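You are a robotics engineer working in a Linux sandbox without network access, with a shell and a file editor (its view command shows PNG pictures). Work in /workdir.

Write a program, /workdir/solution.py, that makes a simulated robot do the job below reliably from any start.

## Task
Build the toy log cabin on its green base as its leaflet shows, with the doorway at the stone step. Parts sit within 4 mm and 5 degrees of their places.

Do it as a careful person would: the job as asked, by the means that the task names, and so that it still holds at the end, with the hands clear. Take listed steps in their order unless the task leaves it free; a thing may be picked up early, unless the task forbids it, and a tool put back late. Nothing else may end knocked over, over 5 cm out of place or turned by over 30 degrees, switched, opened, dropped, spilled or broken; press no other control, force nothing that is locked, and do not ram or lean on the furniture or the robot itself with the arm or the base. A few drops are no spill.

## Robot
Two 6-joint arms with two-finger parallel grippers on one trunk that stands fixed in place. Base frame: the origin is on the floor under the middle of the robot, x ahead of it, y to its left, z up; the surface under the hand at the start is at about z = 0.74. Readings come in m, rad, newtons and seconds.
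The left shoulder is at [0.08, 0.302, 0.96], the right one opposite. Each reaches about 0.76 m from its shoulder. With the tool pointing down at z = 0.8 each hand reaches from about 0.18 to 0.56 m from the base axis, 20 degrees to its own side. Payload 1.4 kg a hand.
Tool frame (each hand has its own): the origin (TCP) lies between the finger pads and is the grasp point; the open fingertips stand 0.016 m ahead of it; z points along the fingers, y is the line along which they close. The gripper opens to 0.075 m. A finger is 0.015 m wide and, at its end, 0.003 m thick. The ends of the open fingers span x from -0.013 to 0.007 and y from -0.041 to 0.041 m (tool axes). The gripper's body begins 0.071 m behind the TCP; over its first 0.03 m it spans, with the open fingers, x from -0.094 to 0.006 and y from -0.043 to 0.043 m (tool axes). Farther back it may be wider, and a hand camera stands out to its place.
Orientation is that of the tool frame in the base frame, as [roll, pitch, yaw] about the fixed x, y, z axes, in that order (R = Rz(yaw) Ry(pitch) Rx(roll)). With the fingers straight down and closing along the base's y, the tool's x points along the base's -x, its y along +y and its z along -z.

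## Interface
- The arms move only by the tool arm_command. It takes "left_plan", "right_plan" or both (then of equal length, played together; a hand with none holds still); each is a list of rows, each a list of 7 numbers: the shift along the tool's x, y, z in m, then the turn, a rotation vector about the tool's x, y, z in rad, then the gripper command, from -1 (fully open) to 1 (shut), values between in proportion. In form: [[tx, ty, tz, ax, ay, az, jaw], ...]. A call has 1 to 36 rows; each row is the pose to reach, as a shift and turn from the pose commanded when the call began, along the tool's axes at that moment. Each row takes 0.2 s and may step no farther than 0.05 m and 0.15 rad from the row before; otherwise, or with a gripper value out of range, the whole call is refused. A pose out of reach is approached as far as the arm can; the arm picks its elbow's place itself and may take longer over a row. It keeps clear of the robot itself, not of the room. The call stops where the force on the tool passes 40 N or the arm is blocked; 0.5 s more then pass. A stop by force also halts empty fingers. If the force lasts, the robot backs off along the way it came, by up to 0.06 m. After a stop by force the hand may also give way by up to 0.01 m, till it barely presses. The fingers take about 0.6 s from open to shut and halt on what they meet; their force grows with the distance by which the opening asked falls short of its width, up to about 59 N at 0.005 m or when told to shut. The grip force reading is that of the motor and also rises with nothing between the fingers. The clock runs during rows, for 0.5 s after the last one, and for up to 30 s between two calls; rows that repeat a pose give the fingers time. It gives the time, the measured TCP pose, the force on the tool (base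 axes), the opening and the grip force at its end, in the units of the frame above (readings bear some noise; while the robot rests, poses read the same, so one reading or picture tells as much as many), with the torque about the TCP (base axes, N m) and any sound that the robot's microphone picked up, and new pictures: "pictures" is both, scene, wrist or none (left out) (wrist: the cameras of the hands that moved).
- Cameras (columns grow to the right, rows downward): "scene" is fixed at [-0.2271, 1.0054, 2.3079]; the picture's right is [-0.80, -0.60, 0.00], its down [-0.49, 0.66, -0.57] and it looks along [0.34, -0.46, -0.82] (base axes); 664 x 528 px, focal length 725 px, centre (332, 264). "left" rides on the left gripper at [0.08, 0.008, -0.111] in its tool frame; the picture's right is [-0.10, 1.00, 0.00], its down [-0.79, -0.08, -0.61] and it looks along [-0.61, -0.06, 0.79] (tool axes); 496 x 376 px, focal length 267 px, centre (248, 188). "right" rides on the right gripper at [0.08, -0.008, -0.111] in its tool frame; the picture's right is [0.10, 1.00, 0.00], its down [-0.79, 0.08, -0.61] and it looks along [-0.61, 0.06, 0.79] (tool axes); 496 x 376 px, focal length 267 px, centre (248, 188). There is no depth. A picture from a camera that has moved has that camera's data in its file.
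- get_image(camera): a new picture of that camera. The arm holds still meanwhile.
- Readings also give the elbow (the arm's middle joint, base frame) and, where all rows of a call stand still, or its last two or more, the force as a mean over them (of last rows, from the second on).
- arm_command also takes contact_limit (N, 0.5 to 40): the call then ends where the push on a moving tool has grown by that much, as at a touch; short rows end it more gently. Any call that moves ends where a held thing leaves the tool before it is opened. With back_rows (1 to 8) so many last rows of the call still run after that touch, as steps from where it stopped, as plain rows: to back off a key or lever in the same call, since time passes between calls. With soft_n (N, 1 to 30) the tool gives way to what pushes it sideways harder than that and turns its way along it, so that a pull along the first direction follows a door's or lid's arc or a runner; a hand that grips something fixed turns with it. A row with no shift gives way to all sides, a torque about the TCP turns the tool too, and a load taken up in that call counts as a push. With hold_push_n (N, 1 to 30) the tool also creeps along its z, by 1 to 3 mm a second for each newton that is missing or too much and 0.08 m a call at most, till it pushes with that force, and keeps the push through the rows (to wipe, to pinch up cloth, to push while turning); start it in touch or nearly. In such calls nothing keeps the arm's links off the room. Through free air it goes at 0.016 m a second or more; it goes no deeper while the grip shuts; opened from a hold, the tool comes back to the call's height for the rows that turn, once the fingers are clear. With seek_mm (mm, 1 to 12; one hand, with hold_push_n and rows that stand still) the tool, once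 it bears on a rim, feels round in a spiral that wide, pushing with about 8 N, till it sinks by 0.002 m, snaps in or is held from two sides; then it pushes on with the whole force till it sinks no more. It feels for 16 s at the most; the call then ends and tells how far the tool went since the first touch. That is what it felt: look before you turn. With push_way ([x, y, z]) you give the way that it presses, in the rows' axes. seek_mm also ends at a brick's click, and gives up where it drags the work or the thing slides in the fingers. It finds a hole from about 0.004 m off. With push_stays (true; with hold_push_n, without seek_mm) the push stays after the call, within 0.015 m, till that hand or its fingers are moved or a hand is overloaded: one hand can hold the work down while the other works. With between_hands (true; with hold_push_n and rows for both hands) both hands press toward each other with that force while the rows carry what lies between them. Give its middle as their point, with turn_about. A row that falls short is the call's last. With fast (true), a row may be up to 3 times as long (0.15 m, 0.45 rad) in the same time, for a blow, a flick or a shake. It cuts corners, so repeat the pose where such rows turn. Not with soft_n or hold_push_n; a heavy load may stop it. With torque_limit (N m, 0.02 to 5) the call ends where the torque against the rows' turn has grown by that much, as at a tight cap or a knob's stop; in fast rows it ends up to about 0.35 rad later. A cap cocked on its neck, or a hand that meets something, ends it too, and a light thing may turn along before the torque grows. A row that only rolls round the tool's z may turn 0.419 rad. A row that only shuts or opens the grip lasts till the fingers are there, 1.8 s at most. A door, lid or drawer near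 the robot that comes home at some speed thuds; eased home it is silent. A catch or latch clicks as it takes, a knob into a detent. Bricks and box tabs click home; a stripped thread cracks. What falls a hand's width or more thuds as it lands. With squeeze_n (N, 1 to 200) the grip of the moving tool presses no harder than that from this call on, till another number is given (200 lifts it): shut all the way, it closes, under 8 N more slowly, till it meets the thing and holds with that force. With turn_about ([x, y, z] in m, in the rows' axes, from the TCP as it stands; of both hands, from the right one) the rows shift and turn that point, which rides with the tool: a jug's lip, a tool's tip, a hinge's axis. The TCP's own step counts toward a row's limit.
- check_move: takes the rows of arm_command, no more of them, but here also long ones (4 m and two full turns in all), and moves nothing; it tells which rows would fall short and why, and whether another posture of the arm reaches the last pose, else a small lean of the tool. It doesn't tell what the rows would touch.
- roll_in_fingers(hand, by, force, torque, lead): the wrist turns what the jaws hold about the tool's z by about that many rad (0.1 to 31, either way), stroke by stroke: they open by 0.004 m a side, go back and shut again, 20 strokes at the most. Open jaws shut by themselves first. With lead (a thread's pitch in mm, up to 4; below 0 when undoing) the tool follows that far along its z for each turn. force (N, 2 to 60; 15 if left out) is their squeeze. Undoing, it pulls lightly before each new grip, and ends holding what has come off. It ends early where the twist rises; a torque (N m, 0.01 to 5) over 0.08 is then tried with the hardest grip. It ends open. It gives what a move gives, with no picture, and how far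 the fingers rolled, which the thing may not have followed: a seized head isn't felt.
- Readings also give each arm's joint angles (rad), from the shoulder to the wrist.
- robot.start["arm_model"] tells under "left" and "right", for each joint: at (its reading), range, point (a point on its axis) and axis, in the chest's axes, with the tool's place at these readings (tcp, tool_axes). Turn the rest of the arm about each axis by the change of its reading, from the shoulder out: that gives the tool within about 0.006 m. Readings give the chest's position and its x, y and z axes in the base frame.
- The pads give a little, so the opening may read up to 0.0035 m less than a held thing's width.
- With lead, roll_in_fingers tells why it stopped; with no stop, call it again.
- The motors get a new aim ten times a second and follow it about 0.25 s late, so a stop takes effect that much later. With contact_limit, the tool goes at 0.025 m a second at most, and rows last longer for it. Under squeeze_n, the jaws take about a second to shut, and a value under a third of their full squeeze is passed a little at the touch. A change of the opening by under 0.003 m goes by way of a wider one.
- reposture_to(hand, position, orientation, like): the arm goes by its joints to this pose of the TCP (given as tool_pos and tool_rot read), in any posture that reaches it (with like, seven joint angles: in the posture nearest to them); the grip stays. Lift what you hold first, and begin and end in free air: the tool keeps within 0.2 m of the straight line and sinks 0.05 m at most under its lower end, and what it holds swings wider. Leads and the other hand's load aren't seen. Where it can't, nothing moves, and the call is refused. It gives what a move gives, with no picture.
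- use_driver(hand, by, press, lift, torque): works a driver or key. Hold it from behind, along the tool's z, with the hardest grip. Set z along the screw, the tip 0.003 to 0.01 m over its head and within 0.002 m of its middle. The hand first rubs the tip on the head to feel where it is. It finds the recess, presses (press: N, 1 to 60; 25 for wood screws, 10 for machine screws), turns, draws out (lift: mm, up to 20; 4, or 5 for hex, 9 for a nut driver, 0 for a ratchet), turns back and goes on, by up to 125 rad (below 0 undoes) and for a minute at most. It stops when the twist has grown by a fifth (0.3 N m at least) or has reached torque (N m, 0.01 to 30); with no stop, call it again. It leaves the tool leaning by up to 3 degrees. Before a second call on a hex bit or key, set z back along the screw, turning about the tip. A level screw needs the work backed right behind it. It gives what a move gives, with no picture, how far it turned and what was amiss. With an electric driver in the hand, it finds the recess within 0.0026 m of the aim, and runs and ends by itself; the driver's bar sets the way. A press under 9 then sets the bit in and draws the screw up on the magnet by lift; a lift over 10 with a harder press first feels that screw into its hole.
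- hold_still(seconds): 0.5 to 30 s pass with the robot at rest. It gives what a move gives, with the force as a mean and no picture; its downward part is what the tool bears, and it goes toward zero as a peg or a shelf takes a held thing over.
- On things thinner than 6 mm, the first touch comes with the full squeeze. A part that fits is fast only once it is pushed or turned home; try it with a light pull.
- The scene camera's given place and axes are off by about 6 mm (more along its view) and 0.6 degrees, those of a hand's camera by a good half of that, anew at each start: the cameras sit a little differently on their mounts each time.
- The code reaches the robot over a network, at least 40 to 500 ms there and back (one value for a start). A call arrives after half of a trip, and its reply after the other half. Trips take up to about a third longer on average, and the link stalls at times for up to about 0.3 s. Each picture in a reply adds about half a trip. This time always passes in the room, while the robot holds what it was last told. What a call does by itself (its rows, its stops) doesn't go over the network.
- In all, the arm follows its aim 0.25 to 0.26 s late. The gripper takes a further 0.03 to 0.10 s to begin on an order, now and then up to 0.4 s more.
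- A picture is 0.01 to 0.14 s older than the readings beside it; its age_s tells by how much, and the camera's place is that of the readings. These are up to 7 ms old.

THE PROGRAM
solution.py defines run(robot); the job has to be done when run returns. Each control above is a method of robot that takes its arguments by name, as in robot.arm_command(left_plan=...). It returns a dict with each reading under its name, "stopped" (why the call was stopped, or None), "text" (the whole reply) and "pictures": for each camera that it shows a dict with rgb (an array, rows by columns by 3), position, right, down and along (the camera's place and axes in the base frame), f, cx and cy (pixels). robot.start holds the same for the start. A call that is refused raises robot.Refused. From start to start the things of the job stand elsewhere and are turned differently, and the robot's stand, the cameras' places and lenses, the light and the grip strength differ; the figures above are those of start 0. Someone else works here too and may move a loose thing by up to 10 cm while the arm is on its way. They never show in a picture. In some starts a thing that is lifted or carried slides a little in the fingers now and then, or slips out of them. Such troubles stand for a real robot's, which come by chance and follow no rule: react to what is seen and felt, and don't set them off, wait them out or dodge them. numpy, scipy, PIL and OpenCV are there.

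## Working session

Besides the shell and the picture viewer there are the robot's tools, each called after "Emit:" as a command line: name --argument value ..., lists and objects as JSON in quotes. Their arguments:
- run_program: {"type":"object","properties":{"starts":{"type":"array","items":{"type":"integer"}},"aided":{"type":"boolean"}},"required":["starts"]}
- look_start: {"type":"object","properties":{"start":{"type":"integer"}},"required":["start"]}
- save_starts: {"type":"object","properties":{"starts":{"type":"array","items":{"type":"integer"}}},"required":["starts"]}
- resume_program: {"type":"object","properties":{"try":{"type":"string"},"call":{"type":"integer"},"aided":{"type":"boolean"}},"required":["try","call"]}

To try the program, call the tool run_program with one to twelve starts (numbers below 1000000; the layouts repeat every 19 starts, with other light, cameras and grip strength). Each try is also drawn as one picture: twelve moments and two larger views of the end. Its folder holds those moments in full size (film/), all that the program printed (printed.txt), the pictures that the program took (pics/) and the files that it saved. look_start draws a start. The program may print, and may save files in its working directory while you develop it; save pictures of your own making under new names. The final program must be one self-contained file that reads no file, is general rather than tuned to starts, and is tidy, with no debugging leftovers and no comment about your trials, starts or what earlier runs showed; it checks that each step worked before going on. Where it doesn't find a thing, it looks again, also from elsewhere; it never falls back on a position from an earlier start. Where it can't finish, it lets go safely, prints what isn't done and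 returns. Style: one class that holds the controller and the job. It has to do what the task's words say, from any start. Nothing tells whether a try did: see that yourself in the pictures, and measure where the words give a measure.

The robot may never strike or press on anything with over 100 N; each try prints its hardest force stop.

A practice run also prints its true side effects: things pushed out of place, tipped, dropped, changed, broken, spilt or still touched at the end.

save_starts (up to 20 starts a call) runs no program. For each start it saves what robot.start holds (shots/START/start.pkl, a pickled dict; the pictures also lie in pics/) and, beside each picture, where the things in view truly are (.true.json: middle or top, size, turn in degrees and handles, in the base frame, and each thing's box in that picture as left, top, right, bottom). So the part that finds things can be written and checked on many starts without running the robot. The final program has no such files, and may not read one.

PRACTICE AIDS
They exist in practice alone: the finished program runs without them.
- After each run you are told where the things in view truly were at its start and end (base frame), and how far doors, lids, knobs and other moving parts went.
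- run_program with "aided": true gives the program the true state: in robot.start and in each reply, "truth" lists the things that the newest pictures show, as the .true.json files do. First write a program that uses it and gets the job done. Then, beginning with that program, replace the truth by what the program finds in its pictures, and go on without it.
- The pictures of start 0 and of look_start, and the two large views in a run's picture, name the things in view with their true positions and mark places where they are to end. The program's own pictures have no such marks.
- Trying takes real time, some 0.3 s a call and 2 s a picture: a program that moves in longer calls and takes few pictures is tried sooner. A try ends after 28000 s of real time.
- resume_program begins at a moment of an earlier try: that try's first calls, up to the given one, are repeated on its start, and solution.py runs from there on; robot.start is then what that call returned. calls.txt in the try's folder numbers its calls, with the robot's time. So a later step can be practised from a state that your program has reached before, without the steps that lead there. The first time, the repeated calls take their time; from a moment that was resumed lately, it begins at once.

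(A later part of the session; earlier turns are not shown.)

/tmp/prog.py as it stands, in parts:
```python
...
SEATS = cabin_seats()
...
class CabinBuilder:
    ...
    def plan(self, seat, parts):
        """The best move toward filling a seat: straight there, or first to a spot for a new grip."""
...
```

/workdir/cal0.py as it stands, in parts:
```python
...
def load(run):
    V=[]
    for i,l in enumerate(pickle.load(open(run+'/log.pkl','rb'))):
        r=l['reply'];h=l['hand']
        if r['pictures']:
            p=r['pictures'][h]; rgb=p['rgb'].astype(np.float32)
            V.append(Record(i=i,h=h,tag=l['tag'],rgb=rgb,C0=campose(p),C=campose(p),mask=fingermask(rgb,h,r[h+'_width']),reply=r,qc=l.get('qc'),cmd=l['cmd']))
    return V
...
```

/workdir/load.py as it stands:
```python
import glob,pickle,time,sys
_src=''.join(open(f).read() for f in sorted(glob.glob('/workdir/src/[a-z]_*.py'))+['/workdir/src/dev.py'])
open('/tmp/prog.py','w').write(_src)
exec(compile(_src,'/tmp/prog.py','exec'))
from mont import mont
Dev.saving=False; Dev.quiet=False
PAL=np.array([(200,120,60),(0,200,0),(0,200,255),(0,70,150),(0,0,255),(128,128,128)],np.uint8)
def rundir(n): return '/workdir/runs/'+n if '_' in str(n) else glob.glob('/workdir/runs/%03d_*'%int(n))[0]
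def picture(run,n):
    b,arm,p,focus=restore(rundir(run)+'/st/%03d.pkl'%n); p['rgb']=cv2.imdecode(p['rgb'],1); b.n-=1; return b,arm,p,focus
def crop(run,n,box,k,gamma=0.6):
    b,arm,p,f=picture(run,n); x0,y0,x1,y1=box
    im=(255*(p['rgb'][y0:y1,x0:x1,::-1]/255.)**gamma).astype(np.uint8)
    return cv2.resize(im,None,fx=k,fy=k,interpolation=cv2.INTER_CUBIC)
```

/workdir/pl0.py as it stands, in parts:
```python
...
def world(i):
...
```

```bash
cd /workdir; grep -n -E 'plan roof|plan chim' runs/012_start5/log.txt; awk '/plan roof/{f=1} /plan chim/{f=0} f' runs/012_start5/log.txt | grep -v -E ' (fit|refit|drive) ' | cut -c1-150 | uniq | tail -75; cat P.pkl >/dev/null 2>&1; python3 -c "
import pickle; print({k:round(float(v),2) for k,v in pickle.load(open('P_new.pkl','rb')).items()})"
```

```text
1114:c359 p141 plan roof panel right 2.6 [0.457, -0.225] (0, 0, 90, 50, 0) direct
1161:c376 p147 plan roof panel right 0.2 [0.557, -0.22] (0, 0, 90, 10, 0) direct
1275:c409 p160 plan chimney left 0.3 [0.577, 0.258] (0, 0, 0, 20, 0) direct
c359 p141 plan roof panel right 2.6 [0.457, -0.225] (0, 0, 90, 50, 0) direct
c359 p141 travel 1 120
c360 p141 travel 1 67
c361 p142 seen right 0.5s [ 0.4 -1.2  0.7  0.3  0.1  0.1]
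c361 p142 miss [ 1.9  1.7 -0.4 -0.5 -0.3 -0.2] [ 0.3  0.4 -0.1 -0.2 -0.1 -0.1]
c361 p142 miss [17.9  1.7 13.2 -0.5 -0.3 -0.2] [ 7.2  0.9  8.8 -0.3 -0.1 -0.1]
c362 p142 miss [ 2.4  0.3  0.8  0.  -0.6 -0. ] [ 1.   0.1  0.6  0.  -0.2 -0. ]
c363 p142 gripped 4.9 of 5.2
c364 p143 seen right 0.3s [ 0.4  0.1 -0.2 -0.1  0.1  0. ] held [-0.1 -0.4  1.6  0.1 -0.1 -0. ]
c364 p143 travel 4 17
c365 p144 seen right 1.0s [ 0.7  1.1 -0.9 -0.1 -0.1 -0.2] held [-0.1 -0.3  1.7  0.2 -0.2  0. ]
c365 p144 miss [-3.5 -7.5 -3.4 -1.1 -1.  -0.3] [-2.2 -6.6 -2.7 -1.2 -1.5 -1.2]
c366 p144 miss [ 3.9  0.4  2.3 -1.2 -0.6  0.6] [ 3.  -0.5  0.9 -0.7 -0.8  0.4]
c367 p144 miss [ 2.3  0.2  3.7 -1.5 -0.3  0.2] [ 1.6 -1.2  1.3 -0.8 -0.1  0.1]
c368 p144 miss [ 1.9 -0.2  3.3 -1.5 -0.1  0.1] [ 1.3 -1.5  1.1 -0.9  0.   0.1]
c369 p144 miss [ 1.5  0.3  1.8 -1.3 -0.1  0.1] [ 1.  -0.4  0.7 -0.8  0.   0.1]
c370 p145 seen right 1.0s [ 0.2 -0.1  0.4  0.   0.   0.1] held [-0.1 -0.3  1.7  0.3 -0.2  0. ]
c370 p145 miss [ 1.7  0.5  2.2 -1.4 -0.   0.2] [ 1.2 -0.4  0.9 -0.8  0.   0.3]
c374 p146 seen right 1.1s [ 0.1  0.5  0.3  0.1 -0.1 -0. ] held [-0.2 -0.2  1.6  0.  -0.1  0. ]
c374 p146 lower True [-1.8  1.3  1.4  0.9  0.  -0.3]
c376 p147 forget chimney
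c376 p147 new chimney 0.74 0.92 0
c376 p147 seen right 2.2s [-0.7  0.2 -0.8  0.  -0.2  0. ]
c376 p147 seated roof panel [-2.3  2.3  0.4 -0.3  0.4  0.4] [0.39, 0.217] 0.85
c376 p147 plan roof panel right 0.2 [0.557, -0.22] (0, 0, 90, 10, 0) direct
c376 p147 travel 1 19
c377 p148 seen right 0.4s [-0.7 -2.   0.8  0.3 -0.1  0.3]
c377 p148 miss [-1.9  7.2 -5.1  0.1 -0.6 -1. ] [-0.3  1.8 -0.7  0.  -0.2 -0.3]
c378 p148 miss [ 2.7  2.3  0.4  0.2  0.3 -0.3] [ 0.4  0.6  0.1  0.1  0.1 -0.1]
c379 p149 seen right 0.3s [ 0.8  1.   0.4 -0.1  0.2 -0.1]
c379 p149 miss [ 2.   1.6 -0.3  0.2  0.1 -0.2] [ 0.3  0.4 -0.   0.1  0.  -0.1]
c379 p149 miss [ 5.6  1.5 20.4  0.2  0.1 -0.2] [ 2.3  0.8 13.6  0.1  0.  -0.1]
c380 p149 miss [-4.9  2.   0.9  0.5 -0.6 -0.2] [-2.   1.   0.6  0.3 -0.2 -0.1]
c381 p149 miss [-4.9  2.1  0.9  0.6 -0.6 -0.2] [-2.   1.1  0.6  0.3 -0.3 -0.1]
c382 p149 miss [-4.8  2.   0.8  0.6 -0.6 -0.2] [-1.9  1.   0.6  0.3 -0.2 -0.1]
c383 p149 miss [-4.3  1.4  0.6  0.8 -0.5 -0.2] [-1.7  0.7  0.4  0.4 -0.2 -0.1]
c384 p149 gripped 5.2 of 5.2
c385 p150 seen right 0.3s [-0.6  0.  -0.3 -0.  -0.1  0. ] held [-1.   1.  -0.6  0.1 -0.4  0. ]
c385 p150 travel 6 21
c386 p151 seen right 1.3s [ 1.8  0.5 -1.   0.  -0.1 -0.3] held [-1.1  1.  -0.5  0.4 -0.3 -0.1]
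c386 p151 miss [ 2.2 -4.8 -8.2 -1.7 -1.3 -1.7] [  2.5 -10.   -1.9  -1.4  -3.   -1.4]
c387 p151 miss [ 0.3  0.2 -0.8 -1.6 -0.1 -0.3] [ 0.3 -0.4 -0.3 -1.1 -0.4 -0.4]
c388 p151 miss [ 0.   0.6 -1.1 -1.5 -0.  -0. ] [ 0.2 -0.2 -0.5 -1.1 -0.2  0. ]
c389 p152 seen right 1.8s [ 0.   0.3 -0.1 -0.  -0.1  0.2] held [-1.1  1.  -0.4  0.4 -0.3 -0.1]
c389 p152 miss [-0.2  0.7 -1.2 -1.5  0.   0.2] [ 0.  -0.3 -0.6 -1.1 -0.   0.3]
c393 p153 seen right 9.0s [-0.6  0.1 -0.2  0.  -0.3 -0. ] held [-1.2  1.  -0.4  0.1  0.3 -0.1]
c393 p153 lower False [ 1.2 -6.7  6.8  0.2  0.2 -0.5]
c394 p154 seen right 1.6s [ 1.3 -0.5  0.1  0.1  0.1 -0.1] held [-1.2  1.  -0.4  0.   0.3 -0.2]
c394 p154 miss [ 2.   0.4 -0.8 -1.2 -1.4 -0.4] [ 1.8 -0.2 -0.3 -0.9 -1.9  0.6]
c395 p154 miss [ 0.6  0.1 -0.7 -1.3 -1.1  0. ] [ 0.6 -0.5 -0.3 -0.9 -1.3  1. ]
c396 p154 miss [-1.7  1.3 -1.  -1.2 -0.5 -0.2] [-1.2  0.5 -0.6 -0.9 -0.9  0.1]
c397 p154 miss [-0.7 -0.5 -0.9 -1.6 -0.7 -0.5] [-0.5 -1.1 -0.2 -1.1 -1.1 -0.1]
c398 p155 seen right 7.1s [-0.2  0.4 -0.4 -0.  -0.2 -0.1] held [ 0.1 -0.1  0.  -0.3 -0.2 -0.1]
c398 p155 miss [-1.2 -0.2 -1.5 -1.1 -0.5 -0.4] [-0.8 -1.2 -0.5 -0.8 -0.9 -0.2]
c402 p156 seen right 8.4s [ 0.   0.3 -0.1 -0.1 -0.1  0. ] held [ 0.6 -0.2  0.1 -0.7 -1.8 -0.1]
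c402 p156 lower False [ 2.  -2.5  5.4  0.4 -1.4  0.4]
c403 p157 seen right 2.1s [ 0.5  0.2  0.1  0.  -0.1 -0. ] held [ 0.6 -0.2  0.1 -0.7 -1.9 -0. ]
c403 p157 miss [-0.2 -0.6 -3.2 -1.2  0.7 -0.8] [ 0.3 -2.8 -1.  -1.  -0.  -1.7]
c404 p157 miss [ 0.1  0.2 -0.5 -0.8  0.3  0.2] [ 0.2 -0.2 -0.2 -0.6  0.4 -0. ]
c405 p158 seen right 2.2s [-0.5 -0.3  0.2  0.1 -0.2  0.1] held [ 0.6 -0.2  0.1 -0.7 -1.9 -0. ]
c405 p158 miss [ 0.5  1.1 -0.6 -0.6  0.2  0.3] [ 0.6  0.5 -0.4 -0.4  0.3  0.2]
c407 p159 seen right 10.0s [-0.1  0.2  0.1 -0.1  0.   0. ] held [-0.  -0.7 -4.8 -1.   0.1 -0. ]
c407 p159 lower True [-1.2 -1.8  1.2 -0.4  0.5 -0. ]
c409 p160 seen right 10.2s [-0.  -0.8  0.6  0.1  0.1 -0.1]
c409 p160 seated roof panel [-2.5 -0.4  2.4 -1.6  0.4  0.3] [0.955, -0.424] 0.78
{'r': 10.42, 'lh': 9.48, 'nz': 4.73, 'nw': 11.23, 'X': 55.0, 'Y': 40.0, 'll': 82.0, 'lm': 67.0, 'ls': 27.0, 'bt': 18.4, 'by': 10.0, 'sz': 19.77, 'sx': 21.44, 'sy0': -63.64, 'sy1': -44.36, 'sh': 5.81, 'gt': 8.91, 'gn': 11.33, 'gd': 3.93, 'gs': 6.76, 'gf': 39.1, 'gh': 49.28, 'gx': 66.18, 'gz': 15.04, 'glx': 70.05, 'glz': 21.71, 'gez': 18.48, 'rl': 82.0, 'rw': 5.98, 'rh': 21.36, 'rn': 10.46, 'rd': 3.74, 'pw': 3.23, 'ph': 11.73, 'cw': 10.9, 'cc': 13.07, 'ch': 30.04, 'ct': 4.35, 'co': 4.16, 'fz0': 4.46, 'fz1': 9.28, 'fz2': 16.6, 'fr': 2.74, 'fp': 38.0, 'fe': 76.0, 'fl': 82.0, 'fw': 33.2, 'fcx': 39.74, 'fcw': 3.49, 'fcy': 27.61, 'sink': -0.45, 'ry': 0.53, 'rz': 0.31, 'gdz': -0.08, 'rdz': -0.18, 'cdz': 0.03}
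```

```bash
cd /workdir; python3 - <<'E'
import json,glob
seen=set()
for f in sorted(glob.glob('shots/*/pics/*.true.json')):
    d=json.load(open(f))
    for t in (d if isinstance(d,list) else d.get('things',d)):
        k=(t.get('name'),str(t.get('size')),t.get('middle',[0,0,0])[2])
        if k not in seen: seen.add(k); print(k)
E
cat runs/012_start5/printed.txt | cut -c1-300 | head -30; sed -n 70,100p cal5.py
```

```text
('cabin base', '[0.22, 0.19, 0.032]', 0)
('short log', '[0.054, 0.021, 0.019]', 0)
('long log', '[0.164, 0.021, 0.019]', 0)
('medium log', '[0.134, 0.021, 0.019]', 0)
('gable', '[0.018, 0.152, 0.05]', 0)
('roof panel', '[0.164, 0.067, 0.019]', 0)
pictures 172 calls 463 clock 1167.6 real 1842 parts 18
    H=sum(r[0] for r in res)/4+np.diag([sig[k]**-2 for k in names]); g=sum(r[1] for r in res)/4-np.array([(P[k]-P0[k])/sig[k]**2 for k in names])
    s=np.linalg.solve(H,g); sd=np.sqrt(np.diag(inv(H)))
    for d,r in zip(data,res):
        d['cam']=r[4]
        for b,pl in zip(d['bodies'],r[5]): b['place']=pl
    for k,v in zip(names,s): P[k]+=v
    print('rms',np.sqrt(sum(r[2] for r in res)/sum(r[3] for r in res)).round(3),'w',round(sum(r[3] for r in res)))
print(' '.join('%s=%.2f(%.2f;%s)'%(k,P[k],e,D.get(k,'')) for k,e in zip(names,sd)))
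print({k:np.round(np.mean(sum((r[6].get(k,[]) for r in res),[])),2) for k in SHAPES if k!='leaflet'})
print([(t[:3,3]*1000).round(2).tolist() for t in seats(P)], np.arcsin(seats(P)[-2][2,1])/DEG)
pickle.dump(P,open('P_new.pkl','wb'))
```

```bash
cd /workdir; python3 - <<'E'
import json,glob
d=json.load(open('shots/5/pics/000_scene.true.json'))
for t in (d if isinstance(d,list) else d.get('things',d)): print(t)
E
```

```text
{'name': 'cabin base', 'centre': [0.399, 0.023, 0.756], 'size': [0.22, 0.19, 0.032], 'yaw': -84.0, 'tilt': 0, 'foot_top_z': [0.74, 0.772], 'box': [281, 213, 387, 296]}
{'name': 'short log', 'centre': [0.3, 0.503, 0.75], 'size': [0.054, 0.021, 0.019], 'yaw': -159.0, 'tilt': 0, 'foot_top_z': [0.74, 0.759], 'box': [222, 392, 248, 408]}
{'name': 'short log', 'centre': [0.422, 0.373, 0.75], 'size': [0.054, 0.021, 0.019], 'yaw': -147.0, 'tilt': 0, 'foot_top_z': [0.74, 0.759], 'box': [224, 328, 248, 339]}
{'name': 'long log', 'centre': [0.29, 0.27, 0.75], 'size': [0.164, 0.021, 0.019], 'yaw': -81.0, 'tilt': 0, 'foot_top_z': [0.74, 0.759], 'box': [283, 307, 327, 363]}
{'name': 'medium log', 'centre': [0.321, -0.14, 0.75], 'size': [0.134, 0.021, 0.019], 'yaw': 8.0, 'tilt': 0, 'foot_top_z': [0.74, 0.759], 'box': [377, 215, 420, 241]}
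{'name': 'medium log', 'centre': [0.332, -0.214, 0.75], 'size': [0.134, 0.021, 0.019], 'yaw': 0.0, 'tilt': 0, 'foot_top_z': [0.74, 0.759], 'box': [386, 195, 431, 225]}
{'name': 'short log', 'centre': [0.341, 0.442, 0.75], 'size': [0.054, 0.021, 0.019], 'yaw': -34.0, 'tilt': 0, 'foot_top_z': [0.74, 0.759], 'box': [233, 359, 247, 384]}
{'name': 'short log', 'centre': [0.526, 0.42, 0.75], 'size': [0.054, 0.021, 0.019], 'yaw': -63.0, 'tilt': 0, 'foot_top_z': [0.74, 0.759], 'box': [183, 311, 199, 335]}
{'name': 'long log', 'centre': [0.345, 0.273, 0.75], 'size': [0.164, 0.021, 0.019], 'yaw': -93.0, 'tilt': 0, 'foot_top_z': [0.74, 0.759], 'box': [260, 299, 313, 348]}
{'name': 'medium log', 'centre': [0.334, -0.264, 0.75], 'size': [0.134, 0.021, 0.019], 'yaw': 4.0, 'tilt': 0, 'foot_top_z': [0.74, 0.759], 'box': [396, 185, 441, 213]}
{'name': 'medium log', 'centre': [0.322, -0.316, 0.75], 'size': [0.134, 0.021, 0.019], 'yaw': -3.0, 'tilt': 0, 'foot_top_z': [0.74, 0.759], 'box': [411, 176, 454, 205]}
{'name': 'long log', 'centre': [0.504, 0.276, 0.75], 'size': [0.164, 0.021, 0.019], 'yaw': -92.0, 'tilt': 0, 'foot_top_z': [0.74, 0.759], 'box': [212, 267, 265, 314]}
{'name': 'long log', 'centre': [0.421, 0.241, 0.75], 'size': [0.164, 0.021, 0.019], 'yaw': -80.0, 'tilt': 0, 'foot_top_z': [0.74, 0.759], 'box': [252, 272, 293, 325]}
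{'name': 'gable', 'centre': [0.388, -0.359, 0.765], 'size': [0.018, 0.152, 0.05], 'yaw': 89.0, 'tilt': 0, 'foot_top_z': [0.74, 0.79], 'box': [399, 158, 445, 187]}
{'name': 'roof panel', 'centre': [0.465, -0.224, 0.749], 'size': [0.164, 0.067, 0.019], 'yaw': -84.0, 'tilt': 0, 'foot_top_z': [0.74, 0.759], 'box': [362, 169, 387, 202]}
{'name': 'gable', 'centre': [0.308, -0.479, 0.765], 'size': [0.018, 0.152, 0.05], 'yaw': -33.0, 'tilt': 0, 'foot_top_z': [0.74, 0.79], 'box': [442, 148, 493, 171]}
```

```bash
cd /workdir; python3 - <<'E'
import pickle,re,collections
seen=collections.Counter()
for run in ('012_start3','012_start5'):
  c=pickle.load(open('runs/%s/calls.pkl'%run,'rb'))
  for n,fn,kw,r in c:
    for l in r['text'].split('\n'):
        key=re.sub(r'[-\d.]+','#',l)[:60]
        if not seen[key]: print(run,n,l[:300])
        seen[key]+=1
print([k for k in r])
print({k:v for k,v in seen.items() if v<300})
E
cat > d3.py <<'E'
from pl0 import *
import cProfile,pstats
b=world(6); seat=SEATS[0]
cProfile.run("b.plan(seat,[p for p in b.parts if p.kind==seat.kind]); seat=SEATS[14]; b.plan(seat,[p for p in b.parts if p.kind==seat.kind])",'/tmp/pr')
pstats.Stats('/tmp/pr').sort_stats('cumtime').print_stats(14)
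E
python3 d3.py | cut -c1-130 | tail -22
```

```text
012_start3 1 clock: 3.5
012_start3 1 left_tool_pos: [0.2589, 0.362, 0.9597]
012_start3 1 left_tool_rot: [3.134, 0.007, -2.977]
012_start3 1 left_contact_force: [5.8, -0.8, 2.6]
012_start3 1 left_moment: [-0.12, 0.14, 0.09]
012_start3 1 left_width: 0.0747
012_start3 1 left_grasp_force: 0.0
012_start3 1 left_joint angles: [-0.274, -0.08, 0.0, 1.981, 1.232, 1.578, -0.11]
012_start3 1 left_elbow: [0.0604, 0.3019, 1.2222]
012_start3 1 right_tool_pos: [0.2539, -0.0923, 1.0196]
012_start3 1 right_tool_rot: [3.122, -0.005, -3.124]
012_start3 1 right_contact_force: [0.2, -0.4, -0.2]
012_start3 1 right_moment: [0.03, 0.03, -0.02]
012_start3 1 right_width: 0.0747
012_start3 1 right_grasp_force: 0.1
012_start3 1 right_joint angles: [0.71, 0.171, 0.0, 1.484, 1.478, 1.553, 0.693]
012_start3 1 right_elbow: [0.1069, -0.2556, 1.2198]
012_start3 1 left joints allow a turn about the tool's z of: [2.094, -2.269]
012_start3 1 chest position: [0.0, -0.0, 0.96]
012_start3 1 chest axes: [[1.0, 0.0, 0.0], [0.0, 1.0, 0.0], [0.0, 0.0, 1.0]]
012_start3 2 right joints allow a turn about the tool's z of: [2.269, -2.094]
012_start3 3 left_mean force: [-6.09, 6.23, -2.89]
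012_start3 3 right_mean force: [6.93, -0.46, 3.12]
012_start3 422 left hand out of reach, approached as far as the arm can: row 3 (row 3: the arm can't take that pose from this posture; short by 0.008 m and 0.017 rad)
['stopped', 'text', 'clock', 'left_tool_pos', 'left_tool_rot', 'left_contact_force', 'left_moment', 'left_width', 'left_grasp_force', 'left_joint angles', 'left_elbow', 'right_tool_pos', 'right_tool_rot', 'right_contact_force', 'right_moment', 'right_width', 'right_grasp_force', 'right_joint angles', 'right_elbow', "right joints allow a turn about the tool's z of", 'chest position', 'chest axes']
{'left_mean force: [#, #, #]': 120, 'right_mean force: [#, #, #]': 120, 'left hand out of reach, approached as far as the arm can: ro': 2}
         1673575 function calls (1616182 primitive calls) in 9.090 seconds

   Ordered by: cumulative time
   List reduced from 203 to 14 due to restriction <14>

   ncalls  tottime  percall  cumtime  percall filename:lineno(function)
        1    0.000    0.000    9.090    9.090 {built-in method builtins.exec}
        1    0.000    0.000    9.090    9.090 <string>:1(<module>)
        2    0.002    0.001    9.089    4.545 /tmp/prog.py:1356(plan)
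       18    0.027    0.001    8.810    0.489 /tmp/prog.py:1316(rate)
       92    0.004    0.000    4.921    0.053 /tmp/prog.py:1063(solve)
       92    0.522    0.006    4.833    0.053 /tmp/prog.py:558(inverse)
       92    0.042    0.000    3.839    0.042 /tmp/prog.py:1192(room)
      186    0.370    0.002    3.619    0.019 /tmp/prog.py:610(room_between)
     2392    0.633    0.000    3.313    0.001 /tmp/prog.py:545(forward)
     4560    0.627    0.000    2.502    0.001 /tmp/prog.py:38(pose)
     1688    0.006    0.000    1.409    0.001 /tmp/prog.py:823(place)
3376/1688    0.070    0.000    1.403    0.001 /tmp/prog.py:808(locate)
     6248    0.055    0.000    1.271    0.000 /tmp/prog.py:30(skew)
```

```bash
cd /workdir; awk '/plan ridge/{f=1} /plan roof/{f=0} f' runs/012_start5/log.txt | grep -v -E ' (fit|refit) ' | sed -E 's/ +/ /g' | cut -c1-120 | uniq | awk '!/drive/ || NR<60' | head -130
```

```text
c280 p117 plan ridge beam left 2.8 [0.633, 0.297] (0, 0, 90, 30, 0) direct
c280 p117 travel 1 18
c281 p117 drive 13 [-1 -1 1 1 -1 -1] [ -3. -3.4 6.1 -3.5 -10.5 5.9] 
c281 p117 travel 1 84
c282 p117 drive 16 [ 1 1 1 -1 -1 1] [ 2.7 -13.2 28.6 -12.2 -2.8 5.8] 
c282 p118 seen left 0.5s [ 0. -0.2 -1.2 -0. 0.1 -0.1]
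c282 p118 miss [-2.6 2.7 3.7 -0.2 -0.2 0.3] [-0.4 0.7 0.5 -0.1 -0.1 0.1]
c282 p118 miss [ 8.9 2.8 24. -0.2 -0.2 0.3] [ 3.6 1.4 16. -0.1 -0.1 0.1]
c283 p118 drive 5 [ 0 0 1 -1 1 -1] [-0. 0. -9.7 5.3 -1.6 -1.6] 
c283 p118 miss [ 1.1 0.2 0.2 0.6 3.8 -0.4] [ 0.4 0.1 0.2 0.3 1.5 -0.2]
c284 p118 drive 2 [0 0 0 1 0 0] [-0. -0. 0. -7.9 -0. 0. ] 
c284 p118 miss [ 0.7 0.6 0.4 0.5 3.7 -0.5] [ 0.3 0.3 0.2 0.2 1.5 -0.2]
c285 p118 drive 2 [0 0 0 1 1 1] [ 0. -0. -0. 8.4 3.9 -1.4] 
c285 p118 miss [-2.4 -0.3 1. 0.9 2.9 -0.2] [-1. -0.2 0.7 0.4 1.2 -0.1]
c286 p118 gripped 6.0 of 6.8
c287 p118 drive 5 [ 1 -1 -1 1 1 1] [ 0.6 -4.7 -12.4 4.5 1.1 5.5] 
c287 p119 seen left 1.5s [ 0.7 0.2 0.1 -0. 0.1 -0.2] held [ 2.2 -1.4 -1.8 0.7 0.8 -1.1]
c287 p119 travel 5 23
c288 p119 drive 17 [ 1 -1 1 -1 1 1] [ 3.5 -0.5 -5. 4.3 6.3 -3.2] 
c288 p120 forget chimney
c288 p120 seen left 6.1s [ 0.8 -1. -0.1 0.3 -0.1 0.2] held [ 2.4 -1.5 -1.9 1.1 0.7 -1.1]
c288 p120 miss [ 0.5 -1.1 -11.3 -0.5 1.1 0.7] [-1.9 -6.9 -5.7 -0.7 2.9 2.9]
c289 p120 drive 4 [ 0 1 0 -1 1 1] [-0. -2.6 0. -7.7 3.9 -1.9] 
c289 p120 miss [ 0.2 1. -0.3 -0.6 1.7 -0.1] [ 0.2 2.8 -0.1 -0.3 2.2 -0.3]
c290 p120 drive 2 [ 0 0 0 0 -1 0] [ 0. -0. -0. 0. 7.1 0. ] 
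c290 p120 miss [ 0.3 0.9 -0.5 -0.6 1.7 -0.1] [ 0.4 2.4 -0.3 -0.3 2.2 -0.3]
c291 p120 drive 2 [ 0 0 0 0 -1 0] [-0. -0. 0. -0. -0.3 -0. ] 
c291 p120 miss [ 1.2 0.2 -0.3 -0.8 1.5 0.1] [ 1.7 0.5 -0.2 -0.4 1.9 0.4]
c292 p120 drive 1 [0 0 0 0 0 1] [-0. -0. -0. 0. 0. 1.9] 
c292 p120 miss [ 1.1 0.2 -0.4 -0.8 1.5 -0. ] [ 1.5 0.5 -0.2 -0.4 1.9 -0.1]
c293 p120 drive 2 [ 0 0 0 0 0 -1] [ 0. 0. 0. -0. 0. 1.4] 
c293 p120 miss [ 0.8 0.4 -0.4 -0.7 1.6 0.1] [ 1.1 0.9 -0.2 -0.4 2.1 0.5]
c294 p120 drive 2 [0 0 0 0 0 1] [ 0. -0. -0. 0. -0. 0.4] 
c295 p120 drive 1 [0 0 0 0 0 0] [-0. 0. -0. 0. 0. -0.] 
c295 p121 seen left 5.3s [ 0.9 -0.5 -0.2 0. -0. -0. ] held [ 2.3 -1.5 -1.9 1.1 0.6 -0.8]
c295 p121 miss [ 1.4 -0.5 0. -0.7 1.7 -0.2] [ 2.1 -1.4 0. -0.4 2.1 -0.9]
c296 p121 drive 2 [ 0 0 0 0 1 -1] [-0. 0. -0. 0. 1.8 -3.4] 
c296 p121 miss [ 0.2 0.4 -0.4 -0.5 2.2 0.2] [ 0.1 1. -0.2 -0.3 2.8 0.7]
c297 p121 drive 2 [0 0 0 0 0 1] [-0. 0. 0. -0. 0. -5.8] 
c297 p121 miss [ 0.1 0.7 -0.5 -0.4 2.2 0.1] [-0. 1.9 -0.2 -0.2 2.8 0.3]
c298 p121 drive 2 [ 0 0 0 0 -1 1] [-0. -0. 0. -0. 4.4 -3.9] 
c298 p121 miss [ 0.4 0.6 -0.5 -0.5 2. 0. ] [ 0.5 1.4 -0.3 -0.2 2.6 0.2]
c299 p121 drive 2 [ 0 0 0 0 -1 0] [-0. -0. -0. 0. -4.4 -0. ] 
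c299 p121 miss [ 1.3 -0.5 -0.2 -0.8 1.9 0.2] [ 1.8 -1.6 -0.1 -0.4 2.4 0.9]
c300 p121 drive 2 [0 0 0 0 1 1] [ 0. -0. 0. -0. 0. -1.2] 
c300 p121 miss [ 0.7 0.3 -0.5 -0.5 1.9 -0. ] [ 0.9 0.8 -0.2 -0.3 2.5 -0.2]
c301 p121 drive 1 [ 0 0 0 0 0 -1] [ 0. 0. -0. 0. -0. -0.2] 
c302 p121 drive 1 [0 0 0 0 0 0] [ 0. -0. -0. 0. 0. 0.] 
c302 p122 seen left 1.0s [-0.3 0.1 -0.1 -0. -0.1 -0. ] held [ 2.3 -1.5 -1.9 1. 0.5 -0.7]
c302 p122 miss [ 0.4 0.6 -0.7 -0.4 2.1 -0.1] [ 0.4 1.4 -0.4 -0.2 2.7 -0.4]
c303 p122 drive 2 [ 0 0 0 0 -1 0] [ 0. -0. -0. -0. 2.7 0. ] 
c303 p122 miss [ 0.7 0.4 -0.7 -0.4 2. -0.1] [ 0.8 1. -0.4 -0.2 2.6 -0.3]
c304 p122 drive 1 [ 0 0 0 0 0 -1] [-0. 0. 0. -0. 0. -1.] 
c304 p122 miss [ 0.4 0.6 -0.7 -0.4 2.1 0.1] [ 0.4 1.4 -0.4 -0.2 2.8 0.2]
c305 p122 drive 2 [ 0 0 0 0 -1 1] [ 0. -0. 0. -0. 2. -3.2] 
c305 p122 miss [ 0.9 0.5 -0.8 -0.4 2. 0. ] [ 1.2 1.3 -0.4 -0.2 2.6 0.1]
c306 p122 drive 1 [0 0 0 0 0 1] [-0. 0. -0. 0. 0. 1.2] 
c306 p122 miss [ 0.7 0.6 -0.7 -0.4 2. -0.2] [ 0.8 1.6 -0.4 -0.2 2.6 -0.7]
c307 p122 drive 2 [ 0 0 0 0 -1 -1] [ 0. 0. 0. -0. 1.7 1.2] 
c307 p122 miss [ 0.9 0.4 -0.6 -0.5 2. 0. ] [ 1.1 1. -0.3 -0.3 2.6 0. ]
c309 p123 seen left 4.6s [-0. -0.1 -0.2 0. -0. -0. ] held [ 2.3 -1.5 -1.9 1. 0.4 -0.6]
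c309 p123 miss [ 0.7 0.6 -1. -0.4 2. -0.1] [ 0.8 1.4 -0.5 -0.2 2.7 -0.5]
c313 p124 seen left 1.1s [ 0. 0.2 0.2 -0. 0. -0. ] held [ 2.3 -1.6 -1.9 1. 1.3 -0.5]
c313 p124 lower False [-1.3 -1.7 11.1 0.2 -0.9 0.3]
c314 p125 seen left 0.9s [ 0.9 0.2 -0.2 -0. 0.1 0.1] held [ 2.3 -1.6 -1.9 0.9 1.3 -0.4]
c314 p125 miss [ 0. 1.4 -0.7 -0.5 1.6 0.1] [-0.1 3.8 -0.3 -0.3 2.1 0.3]
c315 p125 miss [ 1.6 0.3 -0.2 -0.8 1.1 0. ] [ 2.2 0.8 -0.1 -0.4 1.5 0. ]
c316 p125 miss [ 1.2 0.3 -0.2 -0.8 1.3 0.1] [ 1.7 0.9 -0.1 -0.4 1.6 0.3]
c317 p125 miss [ 1.3 0.3 -0.2 -0.8 1.2 0.1] [ 1.8 0.9 -0.1 -0.4 1.6 0.4]
c318 p125 miss [ 1.3 0.3 -0.2 -0.8 1.2 0.1] [ 1.8 0.9 -0.1 -0.4 1.6 0.4]
c319 p125 miss [ 1.3 0.3 -0.2 -0.8 1.2 0.1] [ 1.8 0.9 -0.1 -0.4 1.6 0.4]
c321 p126 seen left 1.0s [-0.2 0.3 -0.4 -0. -0. 0. ] held [ 2.3 -1.6 -1.9 0.9 1.2 -0.4]
c321 p126 miss [ 1. 0.3 -0.7 -0.8 1.4 0.1] [ 1.3 0.6 -0.3 -0.4 1.8 0.3]
c322 p126 miss [ 1.2 0.2 -0.7 -0.8 1.3 0. ] [ 1.5 0.4 -0.3 -0.5 1.7 0.1]
c323 p126 miss [ 1. 0.4 -0.8 -0.8 1.4 0.1] [ 1.3 0.9 -0.4 -0.4 1.8 0.4]
c324 p126 miss [ 1.1 0.3 -0.7 -0.8 1.3 0.1] [ 1.4 0.6 -0.3 -0.4 1.8 0.2]
c325 p126 miss [ 1. 0.4 -0.8 -0.8 1.4 0.1] [ 1.3 1. -0.4 -0.4 1.8 0.4]
c326 p126 miss [ 1. 0.2 -0.6 -0.9 1.3 0.1] [ 1.3 0.5 -0.3 -0.5 1.8 0.2]
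c328 p127 seen left 0.9s [-0.4 0.1 -0.1 0. -0. -0.1] held [ 2.3 -1.6 -1.9 1. 1.2 -0.3]
c328 p127 miss [ 1.5 0.6 -1.1 -0.8 1. -0.5] [ 1.9 1.3 -0.5 -0.5 1.5 -2. ]
c329 p127 miss [ 0.9 0.8 -1.2 -0.8 1.4 -0.1] [ 1. 1.8 -0.6 -0.5 1.9 -0.2]
c330 p127 miss [ 1.1 0.5 -1.1 -0.9 1.3 0. ] [ 1.3 1.1 -0.6 -0.5 1.8 0.2]
c331 p127 miss [ 0.8 0.9 -1.2 -0.8 1.4 0.1] [ 0.9 2. -0.6 -0.5 2. 0.6]
c332 p127 miss [ 0.3 0.1 -0.9 -1. 1.3 -0.3] [ 0.2 0. -0.5 -0.5 1.8 -1.4]
c333 p127 miss [-0. 0.4 -0.9 -1. 1.4 -0.2] [-0.2 0.8 -0.5 -0.5 1.9 -0.9]
c335 p128 seen left 4.2s [ 0.3 -0.1 -0.2 0. 0. 0.1] held [ 2.3 -1.6 -1.9 1. 1.1 -0.3]
c335 p128 miss [ 0.3 -0.2 -1. -1.2 1.5 -0.1] [ 0.1 -0.8 -0.5 -0.6 2. -0.2]
c339 p129 seen left 1.0s [ 0.6 0.1 0.5 -0.1 0.1 0. ] held [ 2.4 -1.5 -1.9 1. 0.6 -0.2]
c339 p129 lower True [ 0.6 0.6 8.2 1.4 -2.3 0.2]
c339 p129 miss [-1. -0.9 -1.6 -1.5 2.5 -0.2] [-1.8 -1.5 -0.8 -0.8 3.4 -0.4]
c340 p129 miss [-1. 0.3 -3. 0.3 0.3 -0.1] [-2.2 -0.1 -1.5 0. 0.8 -0.2]
c341 p129 miss [-0.2 0.3 -2. 0.3 0.1 0.1] [-0.8 0.1 -1. 0.1 0.4 0.1]
c342 p130 seen left 4.4s [ 0.3 -0.6 -0.6 0.2 -0.2 0. ] held [ 1. -0.2 -0.2 0.8 -0.2 -0.1]
c342 p130 miss [ 0.3 0.5 -2.6 -0.4 0.2 0.3] [-0.2 0.3 -1.3 -0.3 0.6 0.6]
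c344 p131 seen left 1.1s [ 0.1 0.1 0.1 -0. -0. 0.1] held [ 0.7 -0.2 -0.2 0.7 0.1 0.1]
c344 p131 lower True [ 0.7 0.3 0.7 0.8 -0.5 -0.2]
c346 p132 seen left 1.1s [ 0. 0.2 -0.3 -0. 0. -0. ]
c346 p132 seated ridge beam [-0.7 1.7 0.8 0.6 -0. 0.8] [-0.435, -0.375] 0.9
c346 p132 survey 109 17
c346 p132 travel 6 18
c347 p133 seen left 0.3s [-0.4 0.4 -0.6 -0.2 -0.1 -0.1]
c347 p133 survey 67 17
c347 p133 travel 1 161
c348 p133 travel 1 86
c349 p134 seen right 0.3s [-0.6 0.8 0.1 -0.1 -0.1 -0.1]
c349 p134 survey 55 17
c349 p134 travel 1 50
c350 p135 seen right 0.3s [ 1.1 1.1 -0.3 -0.4 0.3 -0.2]
c350 p135 survey 47 17
c350 p135 travel 1 66
c351 p136 seen right 0.9s [-0.9 -0.8 -0.6 0.1 -0.3 -0.2]
c351 p136 survey 40 17
c351 p136 travel 1 131
c352 p136 travel 1 55
c353 p137 seen left 0.3s [ 0. 0. -0. -0. -0. -0.]
c353 p137 survey 26 17
c353 p137 travel 27 13
c354 p138 seen left 0.3s [ 0. -0. -0. -0. -0. -0.]
c354 p138 survey 13 17
c354 p138 travel 1 27
c355 p138 travel 1 100
c356 p139 seen right 0.3s [ 0. 0. -0. -0. 0. 0.]
c356 p139 survey 8 17
c356 p139 travel 1 99
c357 p139 travel 1 78
c358 p140 seen left 0.3s [-0. -0. 0. -0. -0. -0.]
c358 p140 survey 8 17
c358 p140 travel 1 76
c359 p141 new chimney 0.87 0.93 0
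c359 p141 seen left 0.4s [-0.1 -0.4 -0.1 0.1 -0. -0. ]
```

```bash
cd /workdir; awk '/plan chim/{f=1} f' runs/012_start5/log.txt | grep -v -E ' (fit|refit|drive) ' | sed -E 's/ +/ /g' | cut -c1-120 | uniq | head -90
```

```text
c409 p160 plan chimney left 0.3 [0.577, 0.258] (0, 0, 0, 20, 0) direct
c409 p160 travel 5 26
c410 p160 travel 1 53
c411 p161 seen left 0.4s [-0.3 -0.8 -0.5 0.2 -0. -0.2]
c411 p161 miss [0. 1.7 1.8 0.7 0.1 3. ] [0. 0.4 0.3 0.2 0. 1. ]
c411 p161 miss [ 8.8 1.8 25.7 0.7 0.1 3. ] [ 3.5 0.9 17.1 0.3 0. 1.5]
c412 p161 miss [-0.9 -0.7 -0.2 -0.4 1.4 0.2] [-0.4 -0.3 -0.2 -0.2 0.5 0.1]
c413 p161 gripped 25.2 of 25.8
c414 p162 seen left 0.3s [ 0.2 -0.1 -0.3 0. -0. 0. ] held [ 0.9 0.6 -0.3 -0.3 0.7 -0.2]
c414 p162 travel 6 24
c415 p163 seen left 1.2s [ 1.3 -0.5 0.5 -0.3 0.5 -0.1] held [ 0.9 0.7 -0.6 -0.1 1.3 -0.3]
c415 p163 miss [ 1.7 -0.2 -8.6 -0.3 -1.5 -0.2] [ 6.2 2.2 -4.3 0.4 -1.5 -0.1]
c416 p163 miss [ 0.1 0.7 4.5 0.4 -1.9 2.7] [-0.7 0.4 2.3 -0. -1. 1.8]
c417 p163 miss [ 0.1 -0.2 2.9 0.2 -1.8 3. ] [-0.3 -1.3 1.4 -0.1 -1. 2. ]
c418 p163 miss [ 0. 0.1 2.4 0.4 -1.7 2.5] [-0.5 -0.4 1.2 0.1 -1. 1.7]
c419 p163 miss [ 0. 0.3 2.7 0.5 -1.7 2.1] [-0.5 -0.2 1.4 0.1 -1. 1.4]
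c420 p163 miss [-0.2 0.1 0.2 0.3 -1.5 2. ] [-0.6 0.1 0.1 0.2 -1. 1.3]
c421 p164 seen left 1.9s [-1. -0.5 -0.7 -0. -0.1 -0.1] held [ 0.9 0.7 -0.7 0.1 1.6 -0.4]
c421 p164 miss [-0.8 0.7 -0.4 0.2 -1.6 2. ] [-2. 1.9 -0.2 0.1 -1.1 1.3]
c422 p164 miss [ 0.1 0.2 -0.2 0.1 -1.9 1.6] [ 0.3 0.5 -0.1 0.1 -1.3 1.1]
c423 p164 miss [-0.1 0.1 -0.3 -0. -1.8 2. ] [-0.3 0.3 -0.1 0. -1.2 1.3]
c424 p164 miss [-0.1 0.1 -0.3 0. -1.8 1.8] [-0.2 0.4 -0.1 0. -1.2 1.2]
c425 p164 miss [-0.2 -0.1 -0.3 -0.1 -1.8 2.1] [-0.3 -0.3 -0.2 -0. -1.2 1.4]
c426 p164 miss [-0.3 -0.3 -0.4 -0.1 -1.8 2. ] [-0.6 -0.6 -0.2 -0. -1.2 1.3]
c427 p165 seen left 1.2s [ 0. 0.5 -0.5 -0.1 0. 0. ] held [ 0.9 0.7 -0.8 0.2 1.8 -0.4]
c427 p165 miss [-0.2 -0.7 -0.8 -0.3 -1.9 1.9] [-0.3 -1.6 -0.4 -0.1 -1.3 1.3]
c428 p165 miss [-0.2 -0.5 -1. -0.1 -1.9 1.3] [-0.3 -0.8 -0.5 0. -1.4 0.9]
c429 p165 miss [-0.2 0.1 -1.2 0.2 -1.9 0.7] [-0.3 0.5 -0.6 0.2 -1.4 0.5]
c430 p165 miss [-0.3 -0.1 -1.2 0.1 -1.9 1. ] [-0.4 0.1 -0.6 0.1 -1.4 0.6]
c431 p165 miss [-0.4 -0.3 -1.5 0.1 -1.9 0.9] [-0.7 -0.3 -0.8 0.1 -1.4 0.6]
c432 p165 miss [-0.5 -0.2 -1.5 0.1 -1.9 0.7] [-0.8 -0.1 -0.8 0.2 -1.4 0.5]
c434 p166 seen left 1.5s [ 0.2 -0. -0.1 -0. 0. -0. ] held [ 0.9 0.7 -0.8 0.3 1.9 -0.5]
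c434 p166 miss [-0.4 -0.2 -1.6 0.1 -2. 0.7] [-0.6 0. -0.8 0.2 -1.4 0.5]
c436 p167 seen left 1.6s [ 0.3 -0.2 0.7 0.1 0.1 0. ] held [ 0.9 0.7 -0.9 0.4 2.1 -0.5]
c436 p167 lower True [-0.3 -0.5 8.4 -0.4 2.6 -0.8]
c436 p167 miss [ 0.7 0.8 -4.4 0.7 -2.8 0.8] [ 2.7 1.8 -2.2 0.7 -2.1 0.3]
c437 p167 miss [ 0.3 0.1 1.1 0.6 -3. 2.8] [ 0.5 -0. 0.6 0.3 -1.9 0.9]
c438 p167 miss [ 0.5 0.1 1. 0.6 -3. 2.7] [ 1.1 -0. 0.5 0.3 -1.9 0.9]
c439 p167 miss [-0.2 -0.2 0.8 0.5 -2.8 3.5] [-0.7 -0.4 0.4 0.3 -1.8 1.2]
c440 p167 miss [-0.1 0. 0.7 0.6 -2.8 3. ] [-0.4 -0.1 0.4 0.4 -1.8 1. ]
c441 p167 miss [ 0.1 0.5 0.7 0.8 -2.8 2.5] [ 0. 0.5 0.3 0.5 -1.9 0.8]
c443 p168 seen left 1.5s [-0.2 -0.2 0.2 -0. 0. 0.1] held [ 0.8 0.7 -0.9 0.4 2.2 -0.5]
c443 p168 miss [-0.3 0.4 0.6 0.6 -2.9 2.8] [-0.9 0.4 0.3 0.4 -1.9 0.9]
c444 p168 miss [-0.5 -0.2 0.5 0.4 -2.8 3.2] [-1.4 -0.4 0.2 0.3 -1.9 1.1]
c445 p168 miss [ 0. 0.1 0.5 0.6 -3. 2.4] [-0.1 -0. 0.2 0.4 -2. 0.8]
c446 p168 miss [-0.3 0.3 0.2 0.7 -2.9 2.2] [-0.7 0.4 0.1 0.5 -1.9 0.7]
c447 p168 miss [-0.4 -0. 0.2 0.6 -2.9 2.5] [-0.9 -0. 0.1 0.4 -1.9 0.8]
c448 p168 miss [-0.3 -0.2 0.1 0.6 -2.9 2.3] [-0.7 -0.2 0. 0.4 -1.9 0.8]
c450 p169 seen left 1.4s [ 0.3 -0.1 0.1 -0. 0.1 -0.1] held [ 0.8 0.7 -0.8 0.5 2.2 -0.5]
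c450 p169 miss [-0.2 -0.1 -0.1 0.6 -3. 2.1] [-0.4 -0.1 -0. 0.4 -2. 0.7]
c451 p169 miss [-0.2 0.1 -0.1 0.7 -3. 1.9] [-0.5 0.1 -0. 0.5 -2. 0.6]
c452 p169 miss [-0.4 0. -0.1 0.7 -2.9 2.1] [-0.9 0. -0.1 0.4 -2. 0.7]
c453 p169 miss [-0.4 0.2 -0.2 0.7 -2.9 1.9] [-1. 0.2 -0.1 0.5 -2. 0.6]
c454 p169 miss [-0.5 -0.3 -0.4 0.6 -2.9 2.1] [-1.2 -0.3 -0.2 0.4 -2. 0.7]
c455 p169 miss [ 0.2 -0.7 -0.5 0.5 -3.1 1.7] [ 0.6 -0.8 -0.3 0.4 -2.1 0.6]
c457 p170 seen left 1.2s [ 0.1 0.3 0. -0.1 0. -0. ] held [ 0.8 0.7 -0.8 0.5 2.2 -0.5]
c457 p170 miss [ 0.1 -0.3 -0.6 0.7 -3.1 1.1] [ 0.4 -0.3 -0.3 0.5 -2.1 0.4]
c459 p171 seen left 1.3s [-0.1 0.1 -0.1 -0. -0. -0. ] held [ 0.7 0.7 -0.7 0.5 2.2 -0.5]
c459 p171 lower True [-0.3 0.1 0.7 -0.8 3.2 -1.1]
c461 p172 seen left 1.3s [-0.3 -0.4 0.1 -0.1 0.1 -0. ]
c461 p172 seated chimney [ 0.4 -1.2 1.9 0.1 0.8 0. ] [0.6] 0.96
c461 p172 travel 1 17
c462 p172 travel 1 144
```

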